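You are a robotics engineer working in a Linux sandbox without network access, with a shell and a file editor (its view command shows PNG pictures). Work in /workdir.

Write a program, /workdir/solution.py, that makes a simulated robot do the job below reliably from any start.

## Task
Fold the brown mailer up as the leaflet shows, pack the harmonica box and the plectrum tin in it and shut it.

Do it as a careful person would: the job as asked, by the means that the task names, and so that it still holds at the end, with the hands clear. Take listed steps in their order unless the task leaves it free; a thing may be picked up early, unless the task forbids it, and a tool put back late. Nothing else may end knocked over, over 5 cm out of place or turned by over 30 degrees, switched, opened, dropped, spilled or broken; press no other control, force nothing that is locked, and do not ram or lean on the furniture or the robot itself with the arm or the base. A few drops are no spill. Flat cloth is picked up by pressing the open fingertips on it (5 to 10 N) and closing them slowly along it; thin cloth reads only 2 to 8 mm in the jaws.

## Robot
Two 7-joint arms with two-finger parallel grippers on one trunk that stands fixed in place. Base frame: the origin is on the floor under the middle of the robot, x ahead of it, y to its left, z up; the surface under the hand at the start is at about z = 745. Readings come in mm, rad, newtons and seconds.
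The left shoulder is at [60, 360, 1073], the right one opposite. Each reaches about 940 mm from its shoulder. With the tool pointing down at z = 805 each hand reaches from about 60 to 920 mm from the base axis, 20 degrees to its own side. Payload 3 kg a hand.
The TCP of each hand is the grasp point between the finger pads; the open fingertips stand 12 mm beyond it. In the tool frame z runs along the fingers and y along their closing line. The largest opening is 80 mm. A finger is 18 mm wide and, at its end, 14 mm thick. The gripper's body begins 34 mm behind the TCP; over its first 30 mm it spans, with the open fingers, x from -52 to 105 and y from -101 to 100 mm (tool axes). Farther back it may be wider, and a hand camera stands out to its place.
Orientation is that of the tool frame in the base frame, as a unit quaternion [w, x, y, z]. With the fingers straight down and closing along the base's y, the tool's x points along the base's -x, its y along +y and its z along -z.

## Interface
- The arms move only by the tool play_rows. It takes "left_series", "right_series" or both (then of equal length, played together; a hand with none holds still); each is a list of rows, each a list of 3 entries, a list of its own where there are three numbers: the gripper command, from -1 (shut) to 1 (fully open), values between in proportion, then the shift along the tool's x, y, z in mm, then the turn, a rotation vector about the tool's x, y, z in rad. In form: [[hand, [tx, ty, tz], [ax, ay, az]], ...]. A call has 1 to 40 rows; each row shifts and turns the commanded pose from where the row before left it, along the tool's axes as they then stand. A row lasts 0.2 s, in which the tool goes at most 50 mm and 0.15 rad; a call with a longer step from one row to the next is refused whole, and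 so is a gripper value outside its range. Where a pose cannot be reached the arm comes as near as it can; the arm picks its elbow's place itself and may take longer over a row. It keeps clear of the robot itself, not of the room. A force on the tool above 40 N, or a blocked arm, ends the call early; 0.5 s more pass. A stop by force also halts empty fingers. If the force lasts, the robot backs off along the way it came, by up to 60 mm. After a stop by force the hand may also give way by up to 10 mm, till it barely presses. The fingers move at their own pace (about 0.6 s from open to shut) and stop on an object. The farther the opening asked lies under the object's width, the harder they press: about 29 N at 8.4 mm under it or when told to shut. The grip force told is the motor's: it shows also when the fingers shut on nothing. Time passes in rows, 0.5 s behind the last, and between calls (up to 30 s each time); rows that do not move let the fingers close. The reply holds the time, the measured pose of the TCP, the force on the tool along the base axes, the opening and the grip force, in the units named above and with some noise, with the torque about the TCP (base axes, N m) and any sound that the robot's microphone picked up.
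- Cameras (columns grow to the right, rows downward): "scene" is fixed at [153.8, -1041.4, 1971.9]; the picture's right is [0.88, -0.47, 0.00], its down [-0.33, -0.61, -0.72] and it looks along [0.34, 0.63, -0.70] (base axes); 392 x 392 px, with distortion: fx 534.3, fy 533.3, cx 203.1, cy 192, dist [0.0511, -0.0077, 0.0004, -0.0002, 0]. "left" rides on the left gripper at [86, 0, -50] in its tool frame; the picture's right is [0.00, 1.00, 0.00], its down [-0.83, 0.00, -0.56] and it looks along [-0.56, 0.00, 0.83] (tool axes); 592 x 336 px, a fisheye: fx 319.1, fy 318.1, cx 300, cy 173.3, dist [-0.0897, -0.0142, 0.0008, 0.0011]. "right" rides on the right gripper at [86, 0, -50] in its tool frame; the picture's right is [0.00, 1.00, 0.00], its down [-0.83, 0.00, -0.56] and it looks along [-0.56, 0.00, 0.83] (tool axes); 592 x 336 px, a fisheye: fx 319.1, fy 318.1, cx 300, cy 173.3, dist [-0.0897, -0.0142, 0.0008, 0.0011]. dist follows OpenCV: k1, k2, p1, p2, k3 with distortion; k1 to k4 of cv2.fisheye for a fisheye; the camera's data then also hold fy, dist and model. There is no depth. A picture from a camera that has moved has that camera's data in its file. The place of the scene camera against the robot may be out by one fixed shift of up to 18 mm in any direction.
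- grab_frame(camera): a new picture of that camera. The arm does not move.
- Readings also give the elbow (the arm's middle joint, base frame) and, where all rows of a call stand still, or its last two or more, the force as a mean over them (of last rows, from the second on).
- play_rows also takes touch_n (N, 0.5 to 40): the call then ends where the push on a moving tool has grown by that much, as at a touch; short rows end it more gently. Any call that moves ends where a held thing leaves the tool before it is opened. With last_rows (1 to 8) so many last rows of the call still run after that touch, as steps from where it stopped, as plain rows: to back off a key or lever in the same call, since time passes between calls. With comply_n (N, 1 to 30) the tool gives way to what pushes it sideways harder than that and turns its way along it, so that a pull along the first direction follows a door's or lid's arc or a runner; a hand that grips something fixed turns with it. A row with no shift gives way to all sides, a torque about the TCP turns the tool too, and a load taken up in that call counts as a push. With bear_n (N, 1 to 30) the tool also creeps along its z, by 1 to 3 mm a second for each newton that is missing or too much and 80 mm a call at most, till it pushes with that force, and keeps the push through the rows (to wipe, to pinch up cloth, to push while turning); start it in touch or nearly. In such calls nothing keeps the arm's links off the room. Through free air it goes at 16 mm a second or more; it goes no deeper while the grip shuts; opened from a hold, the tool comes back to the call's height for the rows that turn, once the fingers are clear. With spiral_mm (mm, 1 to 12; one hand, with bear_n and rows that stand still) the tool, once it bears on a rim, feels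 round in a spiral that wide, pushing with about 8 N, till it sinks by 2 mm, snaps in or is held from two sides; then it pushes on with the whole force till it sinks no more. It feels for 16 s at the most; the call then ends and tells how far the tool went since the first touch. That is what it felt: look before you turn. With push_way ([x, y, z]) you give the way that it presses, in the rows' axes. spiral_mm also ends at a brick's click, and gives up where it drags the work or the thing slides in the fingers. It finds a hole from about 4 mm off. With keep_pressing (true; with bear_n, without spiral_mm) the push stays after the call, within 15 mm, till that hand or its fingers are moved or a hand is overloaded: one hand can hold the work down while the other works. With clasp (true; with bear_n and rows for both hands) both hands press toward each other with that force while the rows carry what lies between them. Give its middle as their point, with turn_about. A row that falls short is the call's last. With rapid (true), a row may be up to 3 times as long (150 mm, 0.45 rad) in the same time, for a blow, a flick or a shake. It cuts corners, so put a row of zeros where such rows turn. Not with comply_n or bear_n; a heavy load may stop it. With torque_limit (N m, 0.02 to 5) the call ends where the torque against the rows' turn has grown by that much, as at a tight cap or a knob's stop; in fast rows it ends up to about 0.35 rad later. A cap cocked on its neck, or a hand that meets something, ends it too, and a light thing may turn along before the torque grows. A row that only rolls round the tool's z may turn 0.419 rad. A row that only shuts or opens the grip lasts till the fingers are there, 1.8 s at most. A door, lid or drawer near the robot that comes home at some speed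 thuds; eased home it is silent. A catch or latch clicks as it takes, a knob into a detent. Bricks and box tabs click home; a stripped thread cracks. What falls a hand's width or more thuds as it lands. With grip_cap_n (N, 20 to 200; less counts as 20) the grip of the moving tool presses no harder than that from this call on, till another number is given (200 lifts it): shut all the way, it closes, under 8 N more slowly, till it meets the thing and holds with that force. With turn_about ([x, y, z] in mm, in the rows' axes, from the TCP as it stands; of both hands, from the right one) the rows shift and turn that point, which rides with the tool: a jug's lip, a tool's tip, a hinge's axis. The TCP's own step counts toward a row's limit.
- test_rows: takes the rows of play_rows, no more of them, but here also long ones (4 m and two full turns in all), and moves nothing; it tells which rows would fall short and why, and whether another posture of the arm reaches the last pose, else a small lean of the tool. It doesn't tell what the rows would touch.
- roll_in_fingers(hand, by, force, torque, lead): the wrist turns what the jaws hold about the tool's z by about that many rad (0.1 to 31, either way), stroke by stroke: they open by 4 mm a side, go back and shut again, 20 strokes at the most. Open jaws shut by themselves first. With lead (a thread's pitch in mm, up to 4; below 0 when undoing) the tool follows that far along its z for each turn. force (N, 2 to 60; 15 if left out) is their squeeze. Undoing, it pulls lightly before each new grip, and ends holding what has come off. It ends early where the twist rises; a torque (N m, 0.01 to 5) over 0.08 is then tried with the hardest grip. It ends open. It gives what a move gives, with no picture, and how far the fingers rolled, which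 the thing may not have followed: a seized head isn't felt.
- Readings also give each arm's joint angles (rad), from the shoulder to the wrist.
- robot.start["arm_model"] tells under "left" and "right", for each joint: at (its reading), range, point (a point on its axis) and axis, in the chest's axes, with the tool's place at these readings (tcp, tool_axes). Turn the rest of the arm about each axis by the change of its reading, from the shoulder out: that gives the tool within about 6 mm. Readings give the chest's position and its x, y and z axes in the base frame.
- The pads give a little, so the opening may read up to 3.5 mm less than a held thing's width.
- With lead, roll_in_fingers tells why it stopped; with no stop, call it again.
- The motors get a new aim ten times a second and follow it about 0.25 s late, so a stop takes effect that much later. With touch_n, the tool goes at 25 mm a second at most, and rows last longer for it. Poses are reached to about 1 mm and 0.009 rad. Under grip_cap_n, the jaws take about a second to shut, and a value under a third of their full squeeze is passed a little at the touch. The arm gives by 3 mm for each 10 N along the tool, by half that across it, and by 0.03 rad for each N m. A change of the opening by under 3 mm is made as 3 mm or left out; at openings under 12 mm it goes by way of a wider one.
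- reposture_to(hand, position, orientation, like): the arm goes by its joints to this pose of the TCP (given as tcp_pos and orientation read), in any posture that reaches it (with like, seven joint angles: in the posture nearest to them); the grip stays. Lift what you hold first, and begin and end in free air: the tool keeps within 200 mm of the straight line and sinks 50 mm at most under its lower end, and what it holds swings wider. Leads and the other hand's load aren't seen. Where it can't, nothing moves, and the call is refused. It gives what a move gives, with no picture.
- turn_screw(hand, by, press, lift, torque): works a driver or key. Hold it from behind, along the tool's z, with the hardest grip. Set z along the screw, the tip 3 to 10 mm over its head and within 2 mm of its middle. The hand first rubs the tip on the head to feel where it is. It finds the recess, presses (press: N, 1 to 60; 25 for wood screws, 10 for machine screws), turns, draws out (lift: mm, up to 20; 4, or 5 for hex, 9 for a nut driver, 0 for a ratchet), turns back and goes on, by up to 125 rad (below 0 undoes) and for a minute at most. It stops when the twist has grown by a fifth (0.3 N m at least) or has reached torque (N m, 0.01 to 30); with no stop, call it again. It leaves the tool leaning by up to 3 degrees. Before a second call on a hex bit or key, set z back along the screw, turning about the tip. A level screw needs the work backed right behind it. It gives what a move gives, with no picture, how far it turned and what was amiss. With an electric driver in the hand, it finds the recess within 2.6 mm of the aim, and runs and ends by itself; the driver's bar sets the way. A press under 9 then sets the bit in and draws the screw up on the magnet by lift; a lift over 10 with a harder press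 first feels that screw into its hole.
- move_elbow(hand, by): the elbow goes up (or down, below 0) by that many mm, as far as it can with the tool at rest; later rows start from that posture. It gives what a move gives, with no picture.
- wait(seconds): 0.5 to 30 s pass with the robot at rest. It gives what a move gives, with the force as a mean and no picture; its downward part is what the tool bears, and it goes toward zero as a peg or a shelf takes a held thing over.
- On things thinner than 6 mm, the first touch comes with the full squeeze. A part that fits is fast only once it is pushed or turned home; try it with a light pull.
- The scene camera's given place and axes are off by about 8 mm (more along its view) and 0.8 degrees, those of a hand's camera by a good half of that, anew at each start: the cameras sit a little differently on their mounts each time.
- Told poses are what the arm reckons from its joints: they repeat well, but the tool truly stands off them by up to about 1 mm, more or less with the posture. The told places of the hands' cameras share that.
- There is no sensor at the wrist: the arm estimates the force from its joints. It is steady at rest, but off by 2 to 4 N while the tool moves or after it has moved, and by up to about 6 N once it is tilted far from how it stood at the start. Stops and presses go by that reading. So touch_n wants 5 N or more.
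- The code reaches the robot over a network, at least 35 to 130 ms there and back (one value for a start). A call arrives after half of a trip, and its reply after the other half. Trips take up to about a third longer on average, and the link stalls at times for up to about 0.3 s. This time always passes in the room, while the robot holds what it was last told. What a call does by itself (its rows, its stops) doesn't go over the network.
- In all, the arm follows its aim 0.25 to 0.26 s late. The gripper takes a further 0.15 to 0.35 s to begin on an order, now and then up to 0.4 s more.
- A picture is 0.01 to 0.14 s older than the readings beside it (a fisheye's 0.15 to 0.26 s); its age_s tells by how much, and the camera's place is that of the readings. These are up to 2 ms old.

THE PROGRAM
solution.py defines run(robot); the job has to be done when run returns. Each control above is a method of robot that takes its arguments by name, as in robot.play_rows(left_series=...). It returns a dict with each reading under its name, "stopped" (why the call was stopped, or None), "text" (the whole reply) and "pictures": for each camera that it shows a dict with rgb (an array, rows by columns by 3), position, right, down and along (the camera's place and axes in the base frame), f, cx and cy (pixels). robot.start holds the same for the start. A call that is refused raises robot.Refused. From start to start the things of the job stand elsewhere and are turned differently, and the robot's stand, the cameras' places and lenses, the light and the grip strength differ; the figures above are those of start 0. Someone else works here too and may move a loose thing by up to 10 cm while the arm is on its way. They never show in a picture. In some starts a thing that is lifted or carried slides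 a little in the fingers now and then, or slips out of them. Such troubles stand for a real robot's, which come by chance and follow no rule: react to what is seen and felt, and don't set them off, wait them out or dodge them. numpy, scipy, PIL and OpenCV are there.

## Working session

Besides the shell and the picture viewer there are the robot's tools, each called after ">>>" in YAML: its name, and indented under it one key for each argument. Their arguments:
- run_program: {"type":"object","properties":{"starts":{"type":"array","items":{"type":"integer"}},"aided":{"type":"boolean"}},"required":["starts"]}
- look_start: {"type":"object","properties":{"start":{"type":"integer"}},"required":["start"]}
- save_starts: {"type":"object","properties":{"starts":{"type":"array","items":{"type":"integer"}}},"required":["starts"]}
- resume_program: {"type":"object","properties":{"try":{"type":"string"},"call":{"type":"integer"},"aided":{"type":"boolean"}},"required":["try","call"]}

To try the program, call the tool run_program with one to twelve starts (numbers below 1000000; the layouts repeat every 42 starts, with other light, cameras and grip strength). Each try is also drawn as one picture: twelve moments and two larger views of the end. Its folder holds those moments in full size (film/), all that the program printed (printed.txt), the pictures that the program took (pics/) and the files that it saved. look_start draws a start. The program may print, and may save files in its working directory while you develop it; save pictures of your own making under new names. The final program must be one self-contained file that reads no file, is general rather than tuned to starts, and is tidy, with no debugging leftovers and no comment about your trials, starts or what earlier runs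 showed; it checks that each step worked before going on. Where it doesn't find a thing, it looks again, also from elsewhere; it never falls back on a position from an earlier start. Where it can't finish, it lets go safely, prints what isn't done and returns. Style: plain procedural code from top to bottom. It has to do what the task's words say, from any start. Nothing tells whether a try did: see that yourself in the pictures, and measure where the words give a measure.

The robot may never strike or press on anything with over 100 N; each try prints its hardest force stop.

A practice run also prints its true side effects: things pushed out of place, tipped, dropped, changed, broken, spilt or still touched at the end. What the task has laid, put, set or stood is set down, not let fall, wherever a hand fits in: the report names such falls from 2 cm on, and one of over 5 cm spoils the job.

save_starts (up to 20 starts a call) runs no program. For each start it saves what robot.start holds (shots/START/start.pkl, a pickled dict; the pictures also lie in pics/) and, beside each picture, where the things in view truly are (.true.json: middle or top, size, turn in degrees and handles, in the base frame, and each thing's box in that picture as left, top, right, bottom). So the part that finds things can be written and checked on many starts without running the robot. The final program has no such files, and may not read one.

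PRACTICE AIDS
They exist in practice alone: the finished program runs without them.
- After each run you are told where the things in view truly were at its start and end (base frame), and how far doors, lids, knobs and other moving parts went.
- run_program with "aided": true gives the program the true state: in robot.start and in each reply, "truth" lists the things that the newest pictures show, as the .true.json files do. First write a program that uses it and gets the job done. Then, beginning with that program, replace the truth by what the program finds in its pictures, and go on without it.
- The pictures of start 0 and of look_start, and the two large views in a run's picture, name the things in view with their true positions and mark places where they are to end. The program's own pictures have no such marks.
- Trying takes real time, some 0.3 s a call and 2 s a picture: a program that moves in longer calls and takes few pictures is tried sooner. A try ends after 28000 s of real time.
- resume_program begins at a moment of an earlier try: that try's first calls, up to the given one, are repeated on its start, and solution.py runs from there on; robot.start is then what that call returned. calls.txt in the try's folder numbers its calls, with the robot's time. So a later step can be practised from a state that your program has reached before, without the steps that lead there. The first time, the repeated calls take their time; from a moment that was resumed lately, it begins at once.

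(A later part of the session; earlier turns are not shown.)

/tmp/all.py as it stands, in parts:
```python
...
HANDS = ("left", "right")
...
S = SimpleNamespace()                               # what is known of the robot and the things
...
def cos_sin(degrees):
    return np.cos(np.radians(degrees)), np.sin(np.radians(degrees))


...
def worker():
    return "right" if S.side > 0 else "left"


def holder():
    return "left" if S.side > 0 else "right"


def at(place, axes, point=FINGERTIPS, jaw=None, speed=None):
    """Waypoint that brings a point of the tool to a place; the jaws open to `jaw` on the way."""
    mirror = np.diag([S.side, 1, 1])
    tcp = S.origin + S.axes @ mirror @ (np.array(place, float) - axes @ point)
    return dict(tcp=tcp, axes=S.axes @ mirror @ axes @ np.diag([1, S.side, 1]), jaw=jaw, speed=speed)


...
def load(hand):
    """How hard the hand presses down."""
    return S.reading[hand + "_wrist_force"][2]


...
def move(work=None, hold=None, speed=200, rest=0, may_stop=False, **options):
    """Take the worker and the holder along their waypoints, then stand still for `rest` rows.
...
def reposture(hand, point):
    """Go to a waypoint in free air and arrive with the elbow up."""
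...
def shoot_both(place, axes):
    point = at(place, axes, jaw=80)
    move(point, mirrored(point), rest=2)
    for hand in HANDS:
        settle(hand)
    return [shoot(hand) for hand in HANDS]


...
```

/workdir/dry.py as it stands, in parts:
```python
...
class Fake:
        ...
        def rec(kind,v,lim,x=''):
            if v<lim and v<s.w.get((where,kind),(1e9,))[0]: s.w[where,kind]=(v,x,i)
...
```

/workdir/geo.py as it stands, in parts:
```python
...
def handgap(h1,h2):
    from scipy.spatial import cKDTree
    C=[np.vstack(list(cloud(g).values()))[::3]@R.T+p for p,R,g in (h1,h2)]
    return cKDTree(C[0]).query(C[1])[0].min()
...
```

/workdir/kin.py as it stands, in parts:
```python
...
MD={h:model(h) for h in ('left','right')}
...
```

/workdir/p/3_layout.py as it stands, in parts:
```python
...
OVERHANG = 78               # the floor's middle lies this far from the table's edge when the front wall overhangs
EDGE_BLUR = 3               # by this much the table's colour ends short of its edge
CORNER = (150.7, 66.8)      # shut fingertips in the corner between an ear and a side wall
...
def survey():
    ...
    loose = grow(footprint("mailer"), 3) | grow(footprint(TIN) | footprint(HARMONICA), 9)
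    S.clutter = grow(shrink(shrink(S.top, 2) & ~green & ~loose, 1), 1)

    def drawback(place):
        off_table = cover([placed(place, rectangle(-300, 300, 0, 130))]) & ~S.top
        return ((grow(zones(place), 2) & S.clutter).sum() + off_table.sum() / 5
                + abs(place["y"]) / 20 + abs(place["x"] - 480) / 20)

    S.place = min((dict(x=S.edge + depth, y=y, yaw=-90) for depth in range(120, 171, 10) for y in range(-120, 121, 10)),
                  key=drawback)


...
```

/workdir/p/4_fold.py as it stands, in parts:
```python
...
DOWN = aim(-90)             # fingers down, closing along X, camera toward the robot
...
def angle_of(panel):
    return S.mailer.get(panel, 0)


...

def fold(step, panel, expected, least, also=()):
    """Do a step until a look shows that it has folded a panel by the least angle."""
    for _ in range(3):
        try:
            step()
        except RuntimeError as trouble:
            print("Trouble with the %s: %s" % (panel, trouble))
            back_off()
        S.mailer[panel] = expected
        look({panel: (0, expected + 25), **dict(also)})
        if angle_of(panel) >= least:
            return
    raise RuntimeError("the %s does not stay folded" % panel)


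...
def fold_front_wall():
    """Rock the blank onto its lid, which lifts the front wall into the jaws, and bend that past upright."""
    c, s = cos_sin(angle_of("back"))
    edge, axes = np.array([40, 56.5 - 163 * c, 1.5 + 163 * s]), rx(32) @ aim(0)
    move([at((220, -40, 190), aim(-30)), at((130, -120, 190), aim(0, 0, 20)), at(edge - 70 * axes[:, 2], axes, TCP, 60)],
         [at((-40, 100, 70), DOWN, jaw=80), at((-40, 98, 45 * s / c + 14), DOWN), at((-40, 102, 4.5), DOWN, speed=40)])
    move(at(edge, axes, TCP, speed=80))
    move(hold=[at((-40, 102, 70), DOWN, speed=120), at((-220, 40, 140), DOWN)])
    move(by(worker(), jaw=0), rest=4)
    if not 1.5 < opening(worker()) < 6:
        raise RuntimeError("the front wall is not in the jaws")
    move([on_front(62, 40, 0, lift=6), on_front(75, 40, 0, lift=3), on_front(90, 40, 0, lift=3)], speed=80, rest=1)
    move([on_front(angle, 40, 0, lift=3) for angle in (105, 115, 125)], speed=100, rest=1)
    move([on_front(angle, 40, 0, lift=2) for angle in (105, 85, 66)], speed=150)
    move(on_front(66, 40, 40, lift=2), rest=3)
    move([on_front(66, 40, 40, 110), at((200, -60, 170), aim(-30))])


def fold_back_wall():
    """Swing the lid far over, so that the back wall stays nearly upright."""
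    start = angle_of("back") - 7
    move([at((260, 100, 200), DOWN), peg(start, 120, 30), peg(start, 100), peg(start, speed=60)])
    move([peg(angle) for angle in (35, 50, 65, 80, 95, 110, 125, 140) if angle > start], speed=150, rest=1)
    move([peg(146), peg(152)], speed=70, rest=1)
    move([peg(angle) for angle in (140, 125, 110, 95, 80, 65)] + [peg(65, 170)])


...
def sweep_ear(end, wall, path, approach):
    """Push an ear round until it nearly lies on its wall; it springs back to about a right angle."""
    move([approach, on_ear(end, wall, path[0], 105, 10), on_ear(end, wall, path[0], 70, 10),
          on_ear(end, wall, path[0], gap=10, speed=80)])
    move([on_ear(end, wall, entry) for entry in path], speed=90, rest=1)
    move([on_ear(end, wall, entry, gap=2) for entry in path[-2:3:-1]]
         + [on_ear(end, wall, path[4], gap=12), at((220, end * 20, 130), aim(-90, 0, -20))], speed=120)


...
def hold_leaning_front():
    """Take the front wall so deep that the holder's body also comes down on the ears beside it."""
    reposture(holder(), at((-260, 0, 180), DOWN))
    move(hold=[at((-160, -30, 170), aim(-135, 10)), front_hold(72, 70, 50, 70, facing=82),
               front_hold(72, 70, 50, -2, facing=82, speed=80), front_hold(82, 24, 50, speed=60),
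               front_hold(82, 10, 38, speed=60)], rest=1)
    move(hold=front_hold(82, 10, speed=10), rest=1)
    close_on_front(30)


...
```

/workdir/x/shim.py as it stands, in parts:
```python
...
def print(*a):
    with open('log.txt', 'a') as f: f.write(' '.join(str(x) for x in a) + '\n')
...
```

```bash
cd /workdir; cat p/5_pack.py; cat x/shim.py; cat mk; cat lg
```

```text
# ---------------------------------------------------------------- packing and shutting

def work_on_side_of(name):
    """Make the hand on an item's side the worker."""
    if local(S.items[name]["x"], S.items[name]["y"])[0] < 0:
        S.side = -S.side
        hold_top()
        lift_off_top()


def look_inside(name):
    """Where an item lies in the box, as X, Y and its turn against the X axis, or None."""
    move(at((45, 0, 200), aim(0, -12), jaw=80), rest=2)
    state = find_item(name, [shoot(worker())], 3)
    if not state:
        return None
    S.items[name] = state
    x, y = local(state["x"], state["y"])
    return (x, y, wrap((state["yaw"] - S.yaw) * S.side, 180)) if abs(x) < 80 and abs(y) < 55 else None


def put_in(name, grip_height, way_down):
    """Fetch an item and let it go low in the box, until a look shows it there."""
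    for _ in range(4):
        work_on_side_of(name)
        spot = parking_spot(name, zones(S.mailer)) if cramped(name) else None
        move(at((200, 60, 230), aim(-40)))
        if spot:
            park(name, spot)
        pick(name, grip_height)
        azimuth = wrap((S.items[name]["yaw"] - S.yaw) * S.side + 80, 180) - 80
        if carry([by(worker(), (0, 0, 40)), at((210, 20, 60), aim(azimuth / 2)), at((190, 0, 95), aim(0)),
                  at((0, 0, 95), aim(0))]) and carry(way_down(), 40):
            release(5)
            move([at((0, 0, 75), aim(0), speed=80), at((0, 0, 120), aim(0))])
        else:
            move(by(worker(), (0, 0, 60)))
        place = look_inside(name)
        if place:
            return place
    raise RuntimeError("the %s does not get into the box" % name)


def pack_tin():
    """Set the tin in the middle, the only place where the hand fits, and push it to the back wall."""
    place = put_in(TIN, 8, lambda: [at((0, 1, 60), aim(0), speed=100), at((0, 1, 22), aim(0))])
    axes, finger = aim(0, 0, -7), (0, -40 - FINGER, 12)
    for _ in range(3):
        x, y, turn = place
        if y > 23 and abs(turn) < 12:
            return
        x = np.clip(x, -30, 30)
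        move([at((x, -35, 75), axes, finger, 80), at((x, -35, 30), axes, finger, speed=100),
              at((x, -35, 17), axes, finger, speed=40)], rest=1)
        move(at((x, 3, 15), axes, finger), speed=40, rest=1)
        move([at((x, -8, 18), axes, finger, speed=60), at((x, -8, 100), axes, finger)])
        place = look_inside(TIN) or place
    raise RuntimeError("the tin leaves no room for the harmonica box")


def pack_harmonica():
    axes = aim(0, 0, -8)
    put_in(HARMONICA, 13, lambda: [at((0, -12, 60), axes, speed=100), at((0, -14, 42), axes), at((0, -16.5, 31.5), axes)])


def on_lid(lid, tuck, lean, gap=0, speed=None):
    """Waypoint with the front finger on the tuck flap and, once the lid tips forward, the other on the lid."""
    c, s = cos_sin(lid)
    crease, top = np.array([0, 56.5 - 109.5 * s, 65 + 109.5 * c]), np.array([0, c, s])
    c, s = cos_sin(lid + tuck)
    along, outward, axes = np.array([0, -s, c]), np.array([0, c, s]), aim(0, 0, -lean)
    tilt = abs(axes[:, 1] @ outward) * FINGER / 2
    place = crease + 42 * along - axes[:, 1] * FINGER / 2 + outward * (1.5 + gap + tilt)
    jaw = 80 if lid < 25 else min(80, (2.5 - top @ (place - crease)) / cos_sin(lid + lean)[0])
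    return at(place, axes, (0, jaw / 2, 12), jaw, speed)


def shut_lid():
    """Swing the lid over with the tuck flap bent in, so that it slips behind the front wall, and press it home."""
    start, tuck = min(angle_of("lid"), 30) - 5, angle_of("tuck")
    move([at((170, 140, 210), aim(0), jaw=80), at((0, 220, 205 + max(start + 58, 0)), aim(0, 0, -5)),
          on_lid(start, tuck, 5, 10)])
    move([on_lid(*entry) for entry in ((-55, 52, 5), (-40, 58, 10), (-25, 62, 15), (-10, 66, 18), (5, 70, 18),
                                       (18, 76, 15), (30, 84, 10), (40, 94, 0), (48, 105, -8), (54, 112, -12),
                                       (60, 113, -15), (66, 111, -15)) if entry[0] > start], speed=80, rest=1)
    jaw = S.jaw[worker()]
    reach = (120.5 - jaw * cos_sin(15)[0]) / cos_sin(70)[1]

    def pressing(lid, further=0, speed=25):
        c, s = cos_sin(lid)
        place = (0, 56.5 - (reach + further) * s + 1.5 * c, 65 + (reach + further) * c + 1.5 * s)
        return at(place, aim(0, 0, 15), (0, -jaw / 2, 12), speed=speed)

    move([pressing(68, 3, 30), pressing(75, speed=40), pressing(83), pressing(90), pressing(92)], rest=2)
    move([pressing(88, speed=10), pressing(80, speed=20), by(worker(), (0, -5, 70)), at((200, -10, 200), aim(-30))])
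    S.mailer["tuck"] = 88


# ---------------------------------------------------------------- the job

def fold_end_walls():
    fold(start_back_wall, "back", 22, 10, {"tip": (0, 30)})
    S.mailer["tip"] = 0
    fold(fold_front_wall, "front", 61, 45, {"tip": (0, 30)})
    hold_flap()
    S.mailer["tip"] = 0
    fold(fold_back_wall, "back", 72, 55)


def fold_ears():
    for side in (1, -1):
        if side != S.side:
            S.side = side
            move(hold=at((-260, -20, 160), aim(-120, 5)))
            hold_flap()
            lift_off_flap()
        fold(fold_back_ear, near("back ear"), 85, 55, {"back": (45, 90)})
        fold(fold_front_ear, near("front ear"), 85, 55, {"front": (35, 80)})


def fold_side_walls():
    S.side = 1
    hold_leaning_front()
    lift_off_flap()
    straighten_walls()
    S.mailer.update(front=91, back=84)
    look({"back": (55, 95)})
    fold_side_wall()
    S.side = -1
    let_go_of_front()
    S.holding = False
    look()
    reposture(worker(), at((280, 0, 150), DOWN))
    hold_upright_front()
    fold_side_wall()


def fold_lid_flaps():
    fold(fold_wing, near("wing"), 92, 70)
    S.side = 1
    hold_top()
    let_go_of_front()
    fold(fold_wing, near("wing"), 92, 70)
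    fold(fold_tuck, "tuck", 53, 30, {"lid": (-80, 10)})


def shut():
    look()
    fold(shut_lid, "lid", 90, 84, {"tuck": (30, 95)})
    S.side = -S.side
    lift_off_top()
    S.holding = False


def let_go():
    """Set down what is carried and take both hands up and clear."""
    if S.carried:
        move(by(worker(), (0, 0, TABLE + 19 - measured(worker())["tcp"][2])), speed=25, touch_n=6, may_stop=True)
        release(6)
    S.holding = False
    back_off()


STEPS = ((survey, "finding the things"), (fold_end_walls, "folding the front and back walls up"),
         (fold_ears, "folding the ears in"), (fold_side_walls, "folding the side walls"),
         (fold_lid_flaps, "folding the lid's flaps"), (pack_tin, "packing the plectrum tin"),
         (pack_harmonica, "packing the harmonica box"), (shut, "shutting the mailer"))


def run(robot):
    begin(robot)
    for done, (step, _) in enumerate(STEPS):
        try:
            step()
        except (RuntimeError, robot.Refused) as trouble:
            print("Stopped: %s. Not done: %s." % (trouble, "; ".join(what for _, what in STEPS[done:])))
            let_go()
            return
    print("The mailer is folded, packed and shut.")


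# ================================================================ DEV SHIM
import pickle, re, base64, zlib, traceback, time
np.set_printoptions(suppress=True, precision=1, linewidth=200)
D = SimpleNamespace(T={}, calls=0, views=[], old={}, states={}, rec=[], depth=0, fresh=set())
def print(*a):
    with open('log.txt', 'a') as f: f.write(' '.join(str(x) for x in a) + '\n')
LONG = {'front': 'front wall', 'back': 'back wall', 'lid': 'lid', 'tuck': 'tuck flap'}
SHORT = {'front': 'F', 'back': 'B', 'lid': 'L', 'tuck': 'T'}
for _s in HANDS:
    for _a, _b, _c in (('front ear', 'front ear', 'fe'), ('back ear', 'back ear', 'be'), ('wing', 'lid wing', 'w'), ('outer', 'outer wall', 'o'), ('top', 'wall top', 't'), ('inner', 'inner wall', 'i')):
        LONG[_s + ' ' + _a] = _s + ' ' + _b; SHORT[_s + ' ' + _a] = _s[0] + _c
def d_truth(r):
    for t in r.get('truth') or []: D.T[t['name'].replace('brown mailer ', '')] = t
    D.fresh = {t['name'].replace('brown mailer ', '') for t in r.get('truth') or []} or D.fresh
def d_state(name='brown mailer'):
    if name not in D.T: return None
    t = D.T[name]; s = dict(x=t['centre'][0], y=t['centre'][1], yaw=t['yaw'])
    if name == 'brown mailer':
        s.update({k: D.T[v]['now'] for k, v in LONG.items() if v in D.T}, tip=t['tilt'] if t['tilt'] > 8 else 0)
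        if s['tip']: s['x'], s['y'] = placed(s, (0, -56.5 * (1 - cos_sin(s['tip'])[0])))
    return s
def d_diff(s, t, per=360):
    if s is None or t is None: return 'None'
    e = rz(t['yaw'])[:2, :2].T @ [s['x'] - t['x'], s['y'] - t['y']]
    return '%.1f,%.1f,%.1f' % (*e, wrap(s['yaw'] - t['yaw'], per))
def d_status(tag):
    s = '%d %.0fs %s%s' % (D.calls, S.reading['time_s'], '  ' * D.depth, tag)
    for h in HANDS:
        F = S.axes.T @ S.reading[h + '_wrist_force']; e = S.axes.T @ (measured(h)['tcp'] - S.aimed[h]['tcp']); w = opening(h); bits = ''
        if np.linalg.norm(F) > 6: bits += ' F%d,%d,%d' % tuple(np.round(F))
        if np.linalg.norm(e) > 3: bits += ' e%d,%d,%d' % tuple(np.round(e))
        if abs(w - S.jaw[h]) > 1.5: bits += ' w%.1f' % w
        if bits: s += ' |' + h[0] + bits
    t = d_state()
    if t:
        ch = ['%s=%.0f' % (SHORT[k], t[k]) for k in SHORT if k in t and abs(t[k] - D.old.get(k, 0)) > 2.5]
        for k in SHORT:
            if k in t and abs(t[k] - D.old.get(k, 0)) > 2.5: D.old[k] = t[k]
        if ch: s += ' > ' + ' '.join(ch)
        m = D.T['brown mailer']; c = S.axes.T @ (np.array(m['centre']) - S.origin) - [0, 0, 1]; dy = wrap(m['yaw'] - S.yaw)
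        if hasattr(S, 'place') and (np.abs(c).max() > 2.5 or abs(dy) > 1.5 or m['tilt'] > 2): s += ' M%d,%d,%d y%d t%d' % (*np.round(c), dy, m['tilt'])
    return s
class DRobot:
    def __init__(s, robot): s.r = robot; s.start = robot.start; s.Refused = robot.Refused; d_truth(robot.start)
    def __getattr__(s, name):
        def call(**k):
            D.calls += 1; r = getattr(s.r, name)(**k); d_truth(r)
            if name != 'grab_frame':
                extra = [re.sub(r'out of reach, approached as far as the arm can|the arm would|\(1 is at the shoulder.*?\)|\(the readings are.*', '', l)[:110] for l in r['text'].split('\n') if l and not l.startswith(('left_', 'right_', 'chest', 'time_s', 'left joints', 'right joints', 'stops so far'))]
                if extra: print('   !! call', D.calls, extra)
            return r
        return call
def d_wrap(name, after=None, quiet=False):
    f = globals()[name]
    def g(*a, **k):
        D.depth += not quiet
        try: out = f(*a, **k)
        finally: D.depth -= not quiet
        if after: out = after(out, *a, **k)
        if not quiet: print(d_status(name + ('-' if S.side < 0 else '') + (' ' + a[0][:4] if a and isinstance(a[0], str) else '')))
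        return out
    globals()[name] = g
def d_shot(view, hand):
    D.views.append(dict(call=D.calls, hand=hand, pic={k: v for k, v in view.items() if k not in ('chroma', 'masks')}, truth=dict(D.T), fresh=set(D.fresh), belief=dict(getattr(S, 'mailer', {})), items=dict(S.items), mount=dict(S.mount), green=dict(S.green), side=S.side))
    return view
def d_track(ok, views, changed):
    t = d_state(); D.views[-1]['changed'] = changed; D.views[-1]['n'] = len(views)
    if t:
        off = ['%s %.0f/%.0f' % (SHORT.get(k, k), S.mailer.get(k, 0), t[k]) for k in list(SHORT) + ['tip'] if k in t and (k in changed or abs(S.mailer.get(k, 0) - t[k]) > 7) and (k == 'tip' or LONG[k] in D.fresh)]
        print('      seen', 'ok' if ok else 'LOST', d_diff(S.mailer, t), '; '.join(off))
        if USE_TRUTH:
            if not ok or max(abs(float(v)) for v in d_diff(S.mailer, t).split(',')) > 3.5: S.mailer.update(x=t['x'], y=t['y'], yaw=t['yaw'])
            S.mailer.update({k: v for k, v in t.items() if k in LONG and LONG[k] in D.fresh and abs(S.mailer.get(k, 0) - v) > 7}); return True
    else: print('      seen', ok, {SHORT.get(k, k): round(v) for k, v in S.mailer.items() if k in changed or k in ('x', 'y', 'yaw')})
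    return ok
def d_item(s, name, views, z=0):
    if len(views) == 1 or s is None: print('      item', name[:4], d_diff(s, d_state(name), 180), 'true', D.T.get(name, {}).get('centre'), D.T.get(name, {}).get('tilt'))
    return s
def d_blank(s, views):
    print('      blank', s and np.round(list(s.values())), d_diff(s, d_state())); return s
def d_move(ok, *a, **k):
    if VERBOSE and any(f.name in VERBOSE for f in traceback.extract_stack()[-5:]): print(d_status('.'))
    D.rec.append(dict(call=D.calls, T=dict(D.T), r={k: v for k, v in S.reading.items() if k.startswith(('left', 'right', 'time'))}))
    return ok
def d_survey(out):
    print('      edge %.0f place' % S.edge, [int(v) for v in S.place.values()], d_diff(S.mailer, d_state())); return out
def d_push(out, start, end, corners):
    print('      push to', np.round(list(end.values())), corners); return out
d_wrap('shoot', d_shot, True); d_wrap('track', d_track, True); d_wrap('find_item', d_item, True); d_wrap('find_blank', d_blank, True); d_wrap('move', d_move, True)
d_wrap('survey', d_survey); d_wrap('push_blank', d_push, True)
for _n in ('pick park carry start_back_wall fold_front_wall fold_back_wall fold_back_ear fold_front_ear hold_flap hold_leaning_front hold_upright_front straighten_walls '
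           'raise_side_wall roll_inner_wall latch_inner_wall fold_wing hold_top fold_tuck shut_lid back_off seek').split(): d_wrap(_n)
def run(robot):
    begin(DRobot(robot)); first = 0
    if RESUME:
        st = pickle.loads(zlib.decompress(base64.b64decode(RESUME))); first = st.pop('step'); D.calls = st.pop('calls'); D.T = {**st.pop('T'), **D.T}; vars(S).update(st)
    try:
        for i, (step, what) in enumerate(STEPS):
            if i < first: continue
            D.states[i] = dict({k: v for k, v in vars(S).items() if k not in ('robot', 'reading')}, step=i, calls=D.calls, T=dict(D.T)); D.states[i] = pickle.loads(pickle.dumps(D.states[i]))
            if i >= LAST: break
            print('#### step', i, step.__name__, 'from call', D.calls); globals()[step.__name__]()
        else:
            print('DONE')
            if D.T: S.robot.grab_frame(camera='scene'); D.old = {}; print(d_status('end'), [np.round(S.axes.T @ (np.array(D.T[k]['centre']) - S.origin)) for k in SIZES if k in D.T])
    except (RuntimeError, robot.Refused) as trouble:
        print(d_status('FAILED %s' % trouble)); print(' < '.join('%s:%d' % (f.name, f.lineno) for f in traceback.extract_tb(trouble.__traceback__)[::-1] if f.name != 'g'))
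    except Exception:
        print('CRASH', traceback.format_exc())
    finally:
        pickle.dump(D.views, open('views.pkl', 'wb')); pickle.dump(D.states, open('states.pkl', 'wb')); pickle.dump(D.rec, open('rec.pkl', 'wb'))
#!/usr/bin/env python3
"""mk [final] [truth] [last=N] [resume=RUN:STEP] [verbose=f,g] [extra=file]: build solution.py"""
import sys,glob,pickle,base64,zlib,ast
o=dict((a.split('=')+[1])[:2] for a in sys.argv[1:])
src=''.join(open(f).read() for f in sorted(glob.glob('/workdir/p/[0-9]_*.py')))
if 'final' not in o:
    res=None
    if 'resume' in o:
        r,s=o['resume'].split(':'); d=glob.glob('/workdir/runs/*%s*'%r)[-1]; st=pickle.load(open(d+'/states.pkl','rb'))[int(s)]
        print('resume',d.split('/')[-1],'call',st['calls']); res=base64.b64encode(zlib.compress(pickle.dumps(st)))
    src+='\nUSE_TRUTH=%r; LAST=%d; VERBOSE=%r; RESUME=%r\n'%('truth' in o,int(o.get('last',99)),str(o.get('verbose','')).split(',') if 'verbose' in o else [],res)
    if 'extra' in o: src+=open(o['extra']).read()
    src+=open('/workdir/x/shim.py').read()
ast.parse(src); open('/workdir/solution.py','w').write(src)
#!/usr/bin/env python3
import sys,glob,re
a=sys.argv[1:]
ds=sorted(glob.glob('/workdir/runs/*'))
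if a and not a[0].isdigit(): sel=[d for d in ds if a[0] in d]
else:
    last=ds[-1].split('/')[-1][:3]
    sel=[d for d in ds if d.split('/')[-1].startswith(last)]
    if a: sel=[d for d in sel if d.endswith('start'+a[0])]
for d in sel:
    print('==',d)
    try: print(open(d+'/log.txt').read())
    except Exception as e: print(e)
    try: print(''.join(open(d+'/printed.txt').readlines()[-8:]))
    except Exception: pass
```

```bash
cd /workdir; cat dry.py; cat kin.py
```

```text
"""dry.py [layout ...] | place=x,y : kinematic dry run of the final program with stand-in vision"""
import sys,os,glob,traceback; sys.path.insert(0,'/workdir'); os.chdir('/tmp')
from kin import *
import geo
def segd(a,b,c,d):
    t=np.linspace(0,1,6)[:,None]; return np.linalg.norm((a+t*(b-a))[:,None]-(c+t*(d-c))[None],axis=-1).min()
class Fake:
    class Refused(Exception): pass
    def __init__(s):
        s.q={h:MD[h][0].copy() for h in MD}; s.P={h:fk(h,s.q[h])[:2] for h in MD}; s.g={h:80 for h in MD}; s.t=0; s.w={}; s.start=s.rep()
    def rep(s):
        r=dict(time_s=s.t,heard='click, click',stopped=None,text='')
        for h in MD:
            q=Rot.from_matrix(s.P[h][1]).as_quat(); r.update({h+'_tcp_pos':s.P[h][0],h+'_orientation':np.roll(q,1),h+'_wrist_force':[0,0,0],h+'_grip_width':max(3,s.g[h])})
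        return r
    def reposture_to(s,hand,position,orientation,like):
        s.P[hand]=(A(position),Rot.from_quat(np.roll(orientation,-1)).as_matrix()); s.q[hand]=ik(hand,*s.P[hand],A(like))[0]; return s.rep()
    def play_rows(s,**k):
        rows={h:k[h+'_series'] for h in MD if h+'_series' in k}; s.t+=.6
        st=[f for f in traceback.extract_stack()[:-2] if f.filename=='prog']; where='%s%s:%d'%(st[-1].name,'-'*(ns['S'].side<0),st[-1].lineno)
        def rec(kind,v,lim,x=''):
            if v<lim and v<s.w.get((where,kind),(1e9,))[0]: s.w[where,kind]=(v,x,i)
        for i in range(len(next(iter(rows.values())))):
            s.t+=.2
            for h in rows:
                g,d,a=rows[h][i]; assert np.linalg.norm(d)<=50 and np.linalg.norm(a)<=.15 and abs(g)<=1,where
                p,R=s.P[h]; s.P[h]=(p+R@A(d),R@Rot.from_rotvec(a).as_matrix()); s.g[h]=round(40*g+40)
                s.q[h],e=ik(h,*s.P[h],s.q[h],10); rg=MD[h][1]; m=np.minimum(s.q[h]-rg[:,0],rg[:,1]-s.q[h])
                rec(h[0]+'j',m.min(),.08,m.argmin()+1); rec('err',-e,-4,h[0])
            pts={h:fk(h,s.q[h])[2] for h in MD}
            rec('wrists',np.linalg.norm(pts['left'][5]-pts['right'][5]),250); rec('armz',min(pts[h][5][2] for h in MD)-745,130)
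            if np.linalg.norm(s.P['left'][0]-s.P['right'][0])<260: rec('hands',geo.handgap(*[(*s.P[h],s.g[h]) for h in MD]),15)
        return s.rep()
src=''.join(open(f).read() for f in sorted(glob.glob('/workdir/p/[0-9]_*.py'))); open('/tmp/all.py','w').write(src)
L=pickle.load(open('/workdir/layouts.pkl','rb'))
for arg in sys.argv[1:]:
    ns={}; exec(compile(src,'prog','exec'),ns); S=ns['S']; n,*opt=arg.split(','); T=L[int(n)]; G=ns['GRID']
    g=lambda k:dict(x=T[k]['centre'][0],y=T[k]['centre'][1],yaw=T[k]['yaw'])
    edge,left=pickle.load(open('/workdir/tables.pkl','rb'))[int(n)]
    def survey():
        S.mailer=g('brown mailer'); S.items={k:g(k) for k in ns['SIZES']}; S.edge=edge; S.top=(G[...,0]>edge)&(G[...,1]<left)
        S.clutter=(G[...,0]>edge+480)&(G[...,1]<left-130)&(G[...,1]>left-560)|S.top&(G[...,1]<left-760)
        S.place=dict(x=np.clip(480,edge+120,edge+160),y=np.clip(0,left-380,left-300),yaw=-90); print('##',arg,edge,left,list(S.place.values()))
    def push(start,end,c,f=ns['push_blank']): f(start,end,c); S.mailer=dict(end)
    def park(name,spot,f=ns['park']): print('  park',name,spot); f(name,spot)
    ns.update(push_blank=push,park=park,shoot=lambda h:None,update_items=lambda v:None,find_blank=lambda v:S.mailer,track=lambda v,c:True,find_item=lambda n,v,z=0:dict(S.items[n]),has_item=lambda n:True,
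              bear_down=lambda f:ns['move'](hold=ns['by'](ns['holder'](),(0,0,-7))),look_inside=lambda n,c=[0]:(ns['move'](ns['at']((45,0,200),ns['aim'](0,-12),jaw=80)),c.append(0),(0,30*(len(c)>2),0))[-1])
    ns['STEPS']=((survey,''),(ns['lay_out'],'')) if opt else ((survey,''),)+ns['STEPS'][1:]
    rb=Fake(); ns['run'](rb); print('  %.0fs'%rb.t,'; '.join('%s %s%s=%.2f@%d'%(w,k,x,v,i) for (w,k),(v,x,i) in rb.w.items()))
import numpy as np,pickle
from geo import *
S=pickle.load(open('/workdir/shots/30/start.pkl','rb')); M=S['arm_model']; CH=A(S['chest position'])
def model(h):
    m=M[h]; return A(m['at']),A(m['range']),A(m['point'])+CH,A(m['axis']),A(m['tcp'])+CH,A(m['tool_axes'])
def rod(a,t):
    K=A([[0,-a[2],a[1]],[a[2],0,-a[0]],[-a[1],a[0],0]]); return np.eye(3)+np.sin(t)*K+(1-np.cos(t))*K@K
MD={h:model(h) for h in ('left','right')}
def fk(h,q):
    at,rg,P,AX,tcp,TA=MD[h]; R=np.eye(3); t=np.zeros(3); ps=[]; axs=[]
    for i in range(7):
        ps.append(R@P[i]+t); axs.append(R@AX[i]); Q=rod(AX[i]/np.linalg.norm(AX[i]),q[i]-at[i]); t=t+R@(P[i]-Q@P[i]); R=R@Q
    return R@tcp+t,R@TA.T,A(ps),A(axs)
def ik(h,p,R,q=None,it=60):
    at,rg=MD[h][:2]; q=at.copy() if q is None else q.copy(); mid=rg.mean(1); hw=(rg[:,1]-rg[:,0])/2
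    for k in range(it):
        pc,Rc,ps,axs=fk(h,q); e=np.r_[(p-pc)/300,Rot.from_matrix(R@Rc.T).as_rotvec()]
        J=np.r_[np.cross(axs,pc-ps).T/300,axs.T]; Ji=J.T@np.linalg.inv(J@J.T+1e-3*np.eye(6)); x=(q-mid)/hw
        d=Ji@e+(np.eye(7)-Ji@J)@(-.1*x**7)*(k<it-8); d*=min(1,.3/np.abs(d).max()); q=np.clip(q+d,rg[:,0]+.02,rg[:,1]-.02)
    return q,np.linalg.norm(e[:3])*300+np.linalg.norm(e[3:])*100
def reach(h,hand,c=(490,0),q=None):
    p,R,g=hand; Q=rz(-90); q,e=ik(h,A([*c,745])+Q@p,Q@R,q); rg=MD[h][1]; m=np.minimum(q-rg[:,0],rg[:,1]-q)
    return q,'err%.0f j%d:%.2f q=%s'%(e,m.argmin()+1,m.min(),np.round(q,1))
if __name__=='__main__':
    for h in MD: print(MD[h][1].tolist(), np.round(MD[h][2]).tolist()); print(fk(h,MD[h][0])[:2])
def swing(h,p,R,q):
    """walk the self-motion both ways; returns list of q"""
    out=[]; rg=MD[h][1]
    for sg in (-1,1):
        qq=q.copy(); prev=None; L=[]
        for k in range(200):
            pc,Rc,ps,axs=fk(h,qq); J=np.r_[np.cross(axs,pc-ps).T/300,axs.T]; n=np.linalg.svd(J)[2][-1]
            n=n*(np.sign(n@prev) if prev is not None else sg); prev=n; e=np.r_[(p-pc)/300,Rot.from_matrix(R@Rc.T).as_rotvec()]
            qq=qq+.04*n+np.linalg.pinv(J)@e
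            if (qq<rg[:,0]).any() or (qq>rg[:,1]).any(): break
            L.append(qq.copy())
        out=L[::-1] if sg<0 else out+L
    return out
```

```bash
cd /workdir; python3 -c "
import pickle,numpy as np
T=pickle.load(open('tables.pkl','rb')); L=pickle.load(open('layouts.pkl','rb')); LF=pickle.load(open('leaflets.pkl','rb'))
print(type(LF))
for n in range(42):
    m=L[n]['brown mailer']; print(n,T[n],np.round(m['centre'][:2]),round(m['yaw']),'tin',np.round(L[n]['plectrum tin']['centre'][:2]),'h',np.round(L[n]['harmonica box']['centre'][:2]), LF[n] if n in LF or isinstance(LF,list) else '')
"; ls runs | tail -8
```

```text
<class 'dict'>
0 (430.0, 325.0) [597.   1.] -113 tin [ 632. -302.] h [751. 209.] 
1 None [513.  23.] -100 tin [ 613. -250.] h [676. 212.] 
2 (430.0, 375.0) [567. -18.] -81 tin [ 887. -198.] h [798. 248.] 
3 None [449.  72.] -65 tin [693. -99.] h [575. 368.] 
4 (380.0, 325.0) [568. -50.] -65 tin [ 778. -147.] h [681. 221.] 
5 None [491.  12.] -121 tin [ 749. -240.] h [675. 321.] 
6 (380.0, 325.0) [ 577. -133.] -83 tin [ 717. -341.] h [642. 267.] 
7 (380.0, 425.0) [567.  53.] -96 tin [ 694. -192.] h [701. 358.] 
8 None [504.  62.] -71 tin [ 567. -215.] h [646. 308.] 
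9 (380.0, 425.0) [551. 119.] -86 tin [ 732. -114.] h [754. 315.] 
10 None [578. -31.] -97 tin [ 680. -277.] h [758. 193.] 
11 (330.0, 425.0) [596.  87.] 131 tin [ 701. -198.] h [713. 281.] 
12 (380.0, 425.0) [510.  62.] -74 tin [ 675. -204.] h [712. 370.] 
13 (330.0, 325.0) [510. -28.] -76 tin [ 589. -330.] h [726. 167.] 
14 None [531.  37.] 16 tin [ 675. -249.] h [697. 264.] 
15 None [530.  52.] -92 tin [ 644. -212.] h [702. 238.] 
16 None [510.  97.] -120 tin [ 721. -260.] h [695. 312.] 
17 (430.0, 325.0) [565.   7.] -108 tin [ 824. -276.] h [808. 171.] 
18 (380.0, 325.0) [519. -75.] -70 tin [ 721. -270.] h [705. 154.] 
19 (430.0, 375.0) [562.  29.] -130 tin [ 716. -249.] h [719. 230.] 
20 (380.0, 425.0) [491.  61.] -66 tin [ 742. -235.] h [748. 317.] 
21 (280.0, 275.0) [416. -54.] -99 tin [ 521. -366.] h [602. 163.] {'name': 'leaflet', 'centre': [853.0, -42.0, 878.0], 'size': [420.0, 193.0, 265.0], 'yaw': -89.0, 'tilt': 0, 'foot_top_z': [745.0, 1010.0], 'box': [2, 154, 285, 405]}
22 (480.0, 275.0) [ 632. -165.] -104 tin [ 845. -377.] h [794. 163.] 
23 None [543.  -5.] -96 tin [ 688. -356.] h [691. 245.] 
24 (430.0, 375.0) [581.   8.] -81 tin [ 746. -193.] h [685. 299.] 
25 (380.0, 425.0) [553.  25.] -116 tin [ 738. -251.] h [713. 335.] 
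26 None [427. 162.] -104 tin [ 655. -123.] h [588. 331.] 
27 None [536. 157.] -78 tin [ 751. -166.] h [707. 374.] 
28 None [600.  -9.] 50 tin [ 784. -327.] h [674. 245.] 
29 (430.0, 275.0) [ 591. -112.] -89 tin [ 797. -330.] h [718. 130.] 
30 (280.0, 375.0) [469.   6.] -92 tin [ 643. -279.] h [598. 214.] {'name': 'leaflet', 'centre': [850.0, 29.0, 878.0], 'size': [420.0, 193.0, 265.0], 'yaw': -91.0, 'tilt': 0, 'foot_top_z': [745.0, 1010.0], 'box': [11, 189, 299, 406]}
31 (430.0, 375.0) [569.  24.] -93 tin [ 705. -243.] h [795. 267.] 
32 None [538. 157.] -78 tin [ 705. -177.] h [694. 395.] 
33 (380.0, 375.0) [499.  -9.] -116 tin [ 672. -296.] h [673. 273.] 
34 None [522. -55.] -120 tin [ 662. -339.] h [667. 216.] 
35 (380.0, 425.0) [579.  69.] -110 tin [ 716. -222.] h [710. 283.] 
36 (430.0, 425.0) [592. -18.] -88 tin [ 762. -229.] h [811. 325.] 
37 (380.0, 375.0) [551. -89.] -74 tin [ 789. -241.] h [807. 258.] 
38 (330.0, 425.0) [469.  18.] -86 tin [ 713. -220.] h [735. 334.] 
39 (280.0, 325.0) [ 442. -113.] -89 tin [ 765. -233.] h [641. 246.] 
40 (430.0, 275.0) [547. -68.] -89 tin [ 708. -343.] h [763. 147.] 
41 (280.0, 275.0) [ 454. -133.] -98 tin [ 629. -355.] h [606. 133.] 
039_start198
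040_start198
041_start53
041_start56
041_start64
041_start69
041_start70
041_start81
```

View /workdir/start0/pics/000_scene.png

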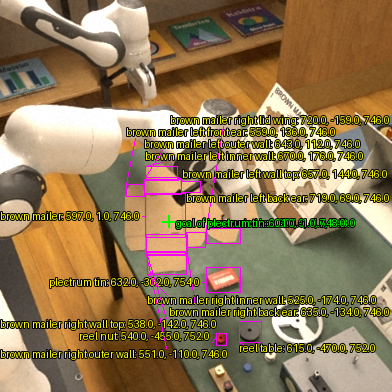

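```bash
cd /workdir; python3 - <<'E'
import pickle
T=pickle.load(open('tables.pkl','rb')); T[14]=(330,375);T[27]=(380,475);T[28]=(380,375);T[26]=(280,475); pickle.dump(T,open('tables.pkl','wb'))
s=open('p/3_layout.py').read()
s=s.replace("""    S.place = min((dict(x=S.edge + depth, y=y, yaw=-90) for depth in range(120, 171, 10) for y in range(-120, 121, 10)),
                  key=drawback)""","""    S.place = min((dict(x=max(S.edge + depth, NEAREST), y=y, yaw=-90)
                   for depth in range(120, 171, 10) for y in range(-120, 121, 10)), key=drawback)""")
s=s.replace("EDGE_BLUR = 3 ","NEAREST = 470               # nearer to the robot, the arms are too cramped to fold\nEDGE_BLUR = 3 ")
open('p/3_layout.py','w').write(s)
s=open('dry.py').read()
s=s.replace("x=np.clip(480,edge+120,edge+160)","x=max(470,np.clip(480,edge+120,edge+160))")
open('dry.py','w').write(s)
E
(time python3 dry.py 30 22 > /tmp/d1.txt) 2>&1 | grep real & python3 dry.py 26 39 > /tmp/d2.txt; wait; cat /tmp/d1.txt /tmp/d2.txt
```

```text
real	0m27.497s
## 30 280.0 375.0 [470, np.float64(0.0), -90]
  park plectrum tin {'x': np.int64(640), 'y': np.int64(-288), 'yaw': -90}
  park harmonica box {'x': np.int64(632), 'y': np.int64(220), 'yaw': -90}
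The mailer is folded, packed and shut.
  439s fold_front_wall:907 wrists=202.94@4; fold_front_wall:908 wrists=196.86@1; fold_front_wall:912 rj3=0.02@5; fold_front_wall:912 errr=-33.89@5; fold_front_wall:914 wrists=249.24@1; roll_inner_wall:1060 hands=7.61@12; roll_inner_wall:1063 hands=7.63@0; latch_inner_wall:1072 hands=7.90@2; latch_inner_wall:1073 hands=8.31@0; latch_inner_wall:1075 hands=8.15@1; latch_inner_wall:1076 hands=10.80@0; latch_inner_wall:1078 hands=10.93@1; latch_inner_wall:1079 hands=10.61@5; latch_inner_wall:1081 hands=10.91@0; latch_inner_wall:1082 hands=13.00@0; roll_inner_wall-:1060 hands=6.33@11; roll_inner_wall-:1063 hands=7.37@0; latch_inner_wall-:1072 hands=7.77@1; latch_inner_wall-:1073 hands=8.52@0; latch_inner_wall-:1075 hands=8.16@0; latch_inner_wall-:1076 hands=10.38@3; latch_inner_wall-:1078 hands=10.42@0; latch_inner_wall-:1079 hands=10.36@0; latch_inner_wall-:1081 hands=10.41@1; latch_inner_wall-:1082 hands=11.68@0
## 22 480.0 275.0 [np.float64(600.0), np.float64(-25.0), -90]
  park harmonica box {'x': np.int64(760), 'y': np.int64(192), 'yaw': -90}
The mailer is folded, packed and shut.
  421s fold_back_wall:922 errr=-11.50@20; sweep_ear-:967 lj6=0.02@3; sweep_ear-:967 errl=-137.92@12; sweep_ear-:968 lj6=0.02@0; sweep_ear-:968 errl=-125.92@0; look-:815 lj6=0.02@0; look-:815 errl=-253.48@7; roll_inner_wall:1060 hands=7.61@12; roll_inner_wall:1063 hands=7.63@0; latch_inner_wall:1072 hands=7.90@2; latch_inner_wall:1073 hands=8.31@0; latch_inner_wall:1075 hands=8.15@1; latch_inner_wall:1076 hands=10.80@0; latch_inner_wall:1078 hands=10.93@1; latch_inner_wall:1079 hands=10.61@5; latch_inner_wall:1081 hands=10.91@0; latch_inner_wall:1082 hands=13.00@0; roll_inner_wall-:1060 hands=6.33@11; roll_inner_wall-:1063 hands=7.37@0; latch_inner_wall-:1072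 hands=7.77@1; latch_inner_wall-:1073 hands=8.52@0; latch_inner_wall-:1075 hands=8.16@0; latch_inner_wall-:1076 hands=10.38@3; latch_inner_wall-:1078 hands=10.42@0; latch_inner_wall-:1079 hands=10.36@0; latch_inner_wall-:1081 hands=10.41@1; latch_inner_wall-:1082 hands=11.68@0; shut_lid-:1233 errl=-70.00@9; shut_lid-:1235 errl=-57.32@0
## 26 280 475 [470, np.int64(95), -90]
  park plectrum tin {'x': np.int64(640), 'y': np.int64(-192), 'yaw': -90}
  park harmonica box {'x': np.int64(632), 'y': np.int64(332), 'yaw': -90}
The mailer is folded, packed and shut.
  437s start_back_wall:875 lj4=0.05@6; fold_front_wall:913 wrists=248.80@3; fold_front_wall:914 wrists=244.40@1; sweep_ear-:965 lj4=0.02@10; sweep_ear-:965 errl=-46.77@17; sweep_ear-:967 lj6=0.02@0; sweep_ear-:967 errl=-34.77@0; roll_inner_wall:1060 hands=7.61@12; roll_inner_wall:1063 wrists=246.85@3; roll_inner_wall:1063 hands=7.63@0; latch_inner_wall:1072 wrists=214.78@3; latch_inner_wall:1072 hands=7.90@2; latch_inner_wall:1073 wrists=216.44@0; latch_inner_wall:1073 hands=8.31@0; latch_inner_wall:1075 wrists=227.95@0; latch_inner_wall:1075 hands=8.15@1; latch_inner_wall:1076 hands=10.80@0; latch_inner_wall:1078 hands=10.93@1; latch_inner_wall:1079 hands=10.61@5; latch_inner_wall:1081 hands=10.91@0; latch_inner_wall:1082 hands=13.00@0; roll_inner_wall-:1060 hands=6.33@11; roll_inner_wall-:1063 hands=7.37@0; latch_inner_wall-:1072 hands=7.77@1; latch_inner_wall-:1073 hands=8.52@0; latch_inner_wall-:1075 hands=8.16@0; latch_inner_wall-:1076 hands=10.38@3; latch_inner_wall-:1078 hands=10.42@0; latch_inner_wall-:1079 hands=10.36@0; latch_inner_wall-:1081 hands=10.41@1; latch_inner_wall-:1082 hands=11.68@0; fold_wing:1111 rj2=0.02@14
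## 39 280.0 325.0 [470, np.float64(0.0), -90]
  park plectrum tin {'x': np.int64(640), 'y': np.int64(-292), 'yaw': -90}
  park harmonica box {'x': np.int64(632), 'y': np.int64(244), 'yaw': -90}
The mailer is folded, packed and shut.
  440s fold_front_wall:913 wrists=231.19@2; fold_front_wall:914 wrists=231.36@1; roll_inner_wall:1060 hands=7.61@12; roll_inner_wall:1063 hands=7.63@0; latch_inner_wall:1072 hands=7.90@2; latch_inner_wall:1073 hands=8.31@0; latch_inner_wall:1075 hands=8.15@1; latch_inner_wall:1076 hands=10.80@0; latch_inner_wall:1078 hands=10.93@1; latch_inner_wall:1079 hands=10.61@5; latch_inner_wall:1081 hands=10.91@0; latch_inner_wall:1082 hands=13.00@0; roll_inner_wall-:1060 hands=6.33@11; roll_inner_wall-:1063 hands=7.37@0; latch_inner_wall-:1072 hands=7.77@1; latch_inner_wall-:1073 hands=8.52@0; latch_inner_wall-:1075 hands=8.16@0; latch_inner_wall-:1076 hands=10.38@3; latch_inner_wall-:1078 hands=10.42@0; latch_inner_wall-:1079 hands=10.36@0; latch_inner_wall-:1081 hands=10.41@1; latch_inner_wall-:1082 hands=11.68@0
```

```bash
cd /workdir; cat > /tmp/post.py <<'E'
import sys; sys.path.insert(0,'/workdir')
from kin import *
import glob
for h in MD: print(h, MD[h][1].tolist())
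# postures from real runs
for d in ('028','029','037','038','039','040'):
    for r in sorted(glob.glob('/workdir/runs/%s*'%d))[:1]:
        try: rec=pickle.load(open(r+'/rec.pkl','rb'))
        except Exception as e: print(r,e); continue
        print(r,len(rec), list(rec[0].keys()) if isinstance(rec[0],dict) else type(rec[0]))
E
python3 /tmp/post.py; sed -n 1,60p x/lib1.py | grep -n "rec" 
```

```text
left [[-2.86234, 2.86234], [-1.72788, 1.72788], [-2.86234, 2.86234], [0.10472, 3.03687], [-2.86234, 2.86234], [-0.57596, 3.12414], [-3.64774, 2.07694]]
right [[-2.86234, 2.86234], [-1.72788, 1.72788], [-2.86234, 2.86234], [0.10472, 3.03687], [-2.86234, 2.86234], [-0.57596, 3.12414], [-3.64774, 2.07694]]
/workdir/runs/028_start198 34 ['say', 'ang', 'T', 'o', 'R', 'r']
/workdir/runs/029_start198 23 ['say', 'ang', 'T', 'o', 'R', 'r']
/workdir/runs/037_start198 17 ['say', 'ang', 'T', 'o', 'R', 'r']
/workdir/runs/038_start198 14 ['say', 'ang', 'T', 'o', 'R', 'r']
/workdir/runs/039_start198 23 ['say', 'ang', 'T', 'o', 'R', 'r']
/workdir/runs/040_start198 13 ['say', 'ang', 'T', 'o', 'R', 'r']
4:np.set_printoptions(suppress=True, precision=1)
14:    """az: direction of the camera side (tool x) in the mailer frame; pitch>0 leans the body toward the camera side; roll>0 leans it toward tool +y"""
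18:    G.rec = []; G.robot = robot; G.r = robot.start; G.T = {}; G.pics = []; G.cmd = {}; G.grip = {}
```

```bash
cd /workdir; python3 - <<'E'
s=open('p/4_fold.py').read()
s=s.replace('''def fold(step, panel, expected, least, also=()):''','''def stand_by(hand):
    """Bring a free hand beside the mailer, in the posture that the steps begin from."""
    reposture(hand, at((270 if hand == worker() else -270, 0, 180), DOWN))


def fold(step, panel, expected, least, also=()):''')
s=s.replace('''    c, s = cos_sin(angle_of("back"))
    edge, axes''','''    for hand in HANDS:
        stand_by(hand)
    c, s = cos_sin(angle_of("back"))
    edge, axes''')
s=s.replace('''    start = angle_of("back") - 7
''','''    start = angle_of("back") - 7
    stand_by(worker())
''')
s=s.replace('''it springs back to about a right angle."""
''','''it springs back to about a right angle."""
    stand_by(worker())
''')
s=s.replace("reposture(holder(), at((-260, 0, 180), DOWN))","stand_by(holder())").replace("reposture(worker(), at((280, 0, 150), DOWN))","stand_by(worker())")
open('p/4_fold.py','w').write(s)
s=open('p/5_pack.py').read()
s=s.replace("reposture(worker(), at((280, 0, 150), DOWN))","stand_by(worker())")
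s=s.replace('''angle_of("tuck")
    move([at((170, 140''','''angle_of("tuck")
    stand_by(worker())
    move([at((170, 140''')
open('p/5_pack.py','w').write(s)
s=open('dry.py').read()
s=s.replace("n,*opt=arg.split(',')","n,*opt=arg.split(','); n,*xy=n.split(':')")
s=s.replace("; print('##',arg","; S.place.update(zip('xy',map(float,xy))); S.edge=min(edge,S.place['x']-120) if xy else edge; print('##',arg")
s=s.replace("rec('hands',geo.handgap(*[(*s.P[h],s.g[h]) for h in MD]),15)","rec('hands',geo.handgap(*[(*s.P[h],s.g[h]) for h in MD]),6)")
open('dry.py','w').write(s)
E
python3 dry.py 30 22 30:470:-60 30:520:-60 > /tmp/d1.txt & python3 dry.py 26 39 30:550:50 30:470:60 > /tmp/d2.txt; wait; cat /tmp/d1.txt /tmp/d2.txt | grep -v -e park -e "The mailer is"
```

```text
## 30 280.0 375.0 [470, np.float64(0.0), -90]
  437s fold_front_wall:919 rj3=0.06@7; sweep_ear:976 rj6=0.02@23; sweep_ear:976 errr=-13.90@24; sweep_ear:974 rj5=0.02@7; sweep_ear:974 errr=-7.06@8; sweep_ear-:976 lj6=0.02@23; sweep_ear-:976 errl=-13.88@24; sweep_ear-:974 lj5=0.02@7; sweep_ear-:974 errl=-7.06@8
## 22 480.0 275.0 [np.float64(600.0), np.float64(-25.0), -90]
  419s fold_front_wall:919 rj3=0.02@5; fold_front_wall:919 errr=-13.66@5; fold_back_wall:930 rj2=0.07@11; fold_back_wall:930 errr=-14.76@15; fold_back_wall:931 rj4=0.02@1; fold_back_wall:931 errr=-1783.20@7; fold_back_wall:931 wrists=182.00@2; fold_back_wall:932 rj4=0.02@0; fold_back_wall:932 errr=-596.87@0; fold_back_wall:933 rj4=0.02@0; fold_back_wall:933 errr=-737.15@9; look:815 rj1=0.02@0; look:815 errr=-690.29@0; shut_lid-:1243 errl=-70.27@16; shut_lid-:1245 errl=-57.52@0
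## 30:470:-60 280.0 375.0 [470.0, -60.0, -90]
  439s fold_front_wall:912 rj4=0.02@12; fold_front_wall:912 errr=-25.02@12; fold_front_wall:919 rj3=0.02@6; fold_front_wall:919 errr=-9.18@6; fold_front_wall:921 rj3=0.02@8; fold_front_wall:921 errr=-19.40@8; fold_front_wall:922 rj3=0.03@0; sweep_ear:976 rj6=0.02@23; sweep_ear:976 errr=-17.13@11; sweep_ear:974 rj5=0.02@10; sweep_ear:977 rj6=0.02@0; sweep_ear:977 errr=-43.09@13; look:815 rj6=0.02@0; look:815 errr=-153.51@7; fold_ears-:1276 rj5=0.02@0; fold_ears-:1276 errr=-120.07@0; hold_flap-:858 rj6=0.02@0; hold_flap-:858 errr=-106.37@7; hold_flap-:859 rj6=0.02@0; hold_flap-:859 errr=-21.13@0; sweep_ear-:976 lj6=0.02@24; sweep_ear-:974 lj5=0.02@7; sweep_ear-:974 errl=-6.45@7; lift_off_flap:864 rj6=0.02@0; lift_off_flap:864 errr=-88.20@5; latch_inner_wall-:1081 wrists=234.61@3; latch_inner_wall-:1082 wrists=236.33@0; latch_inner_wall-:1084 wrists=247.20@0; carry:649 wrists=249.23@7; release:660 wrists=249.13@4
## 30:520:-60 280.0 375.0 [520.0, -60.0, -90]
## 26 280 475 [470, np.int64(95), -90]
  435s start_back_wall:880 lj4=0.05@6; sweep_ear:976 rj6=0.08@24; sweep_ear:974 rj5=0.02@7; sweep_ear:974 errr=-5.69@7; sweep_ear-:976 lj6=0.02@23; sweep_ear-:976 errl=-14.13@11; sweep_ear-:977 lj6=0.02@0; sweep_ear-:977 errl=-49.87@13; look-:815 lj6=0.02@0; look-:815 errl=-153.45@9; latch_inner_wall:1081 wrists=218.39@3; latch_inner_wall:1082 wrists=220.04@0; latch_inner_wall:1084 wrists=231.74@0; fold_wing:1120 rj2=0.02@14
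## 39 280.0 325.0 [470, np.float64(0.0), -90]
  438s fold_front_wall:919 rj3=0.06@7; sweep_ear:976 rj6=0.02@23; sweep_ear:976 errr=-13.90@24; sweep_ear:974 rj5=0.02@7; sweep_ear:974 errr=-7.06@8; sweep_ear-:976 lj6=0.02@23; sweep_ear-:976 errl=-13.88@24; sweep_ear-:974 lj5=0.02@7; sweep_ear-:974 errl=-7.06@8
## 30:550:50 280.0 375.0 [550.0, 50.0, -90]
## 30:470:60 280.0 375.0 [470.0, 60.0, -90]
  438s sweep_ear:976 rj6=0.02@24; sweep_ear:974 rj5=0.02@7; sweep_ear:974 errr=-6.44@7; sweep_ear-:976 lj6=0.02@23; sweep_ear-:976 errl=-17.07@11; sweep_ear-:974 lj5=0.02@10; sweep_ear-:977 lj6=0.02@0; sweep_ear-:977 errl=-43.02@13; look-:815 lj6=0.02@0; look-:815 errl=-153.42@7; latch_inner_wall:1081 wrists=249.23@3; fold_wing:1120 rj2=0.05@14
```

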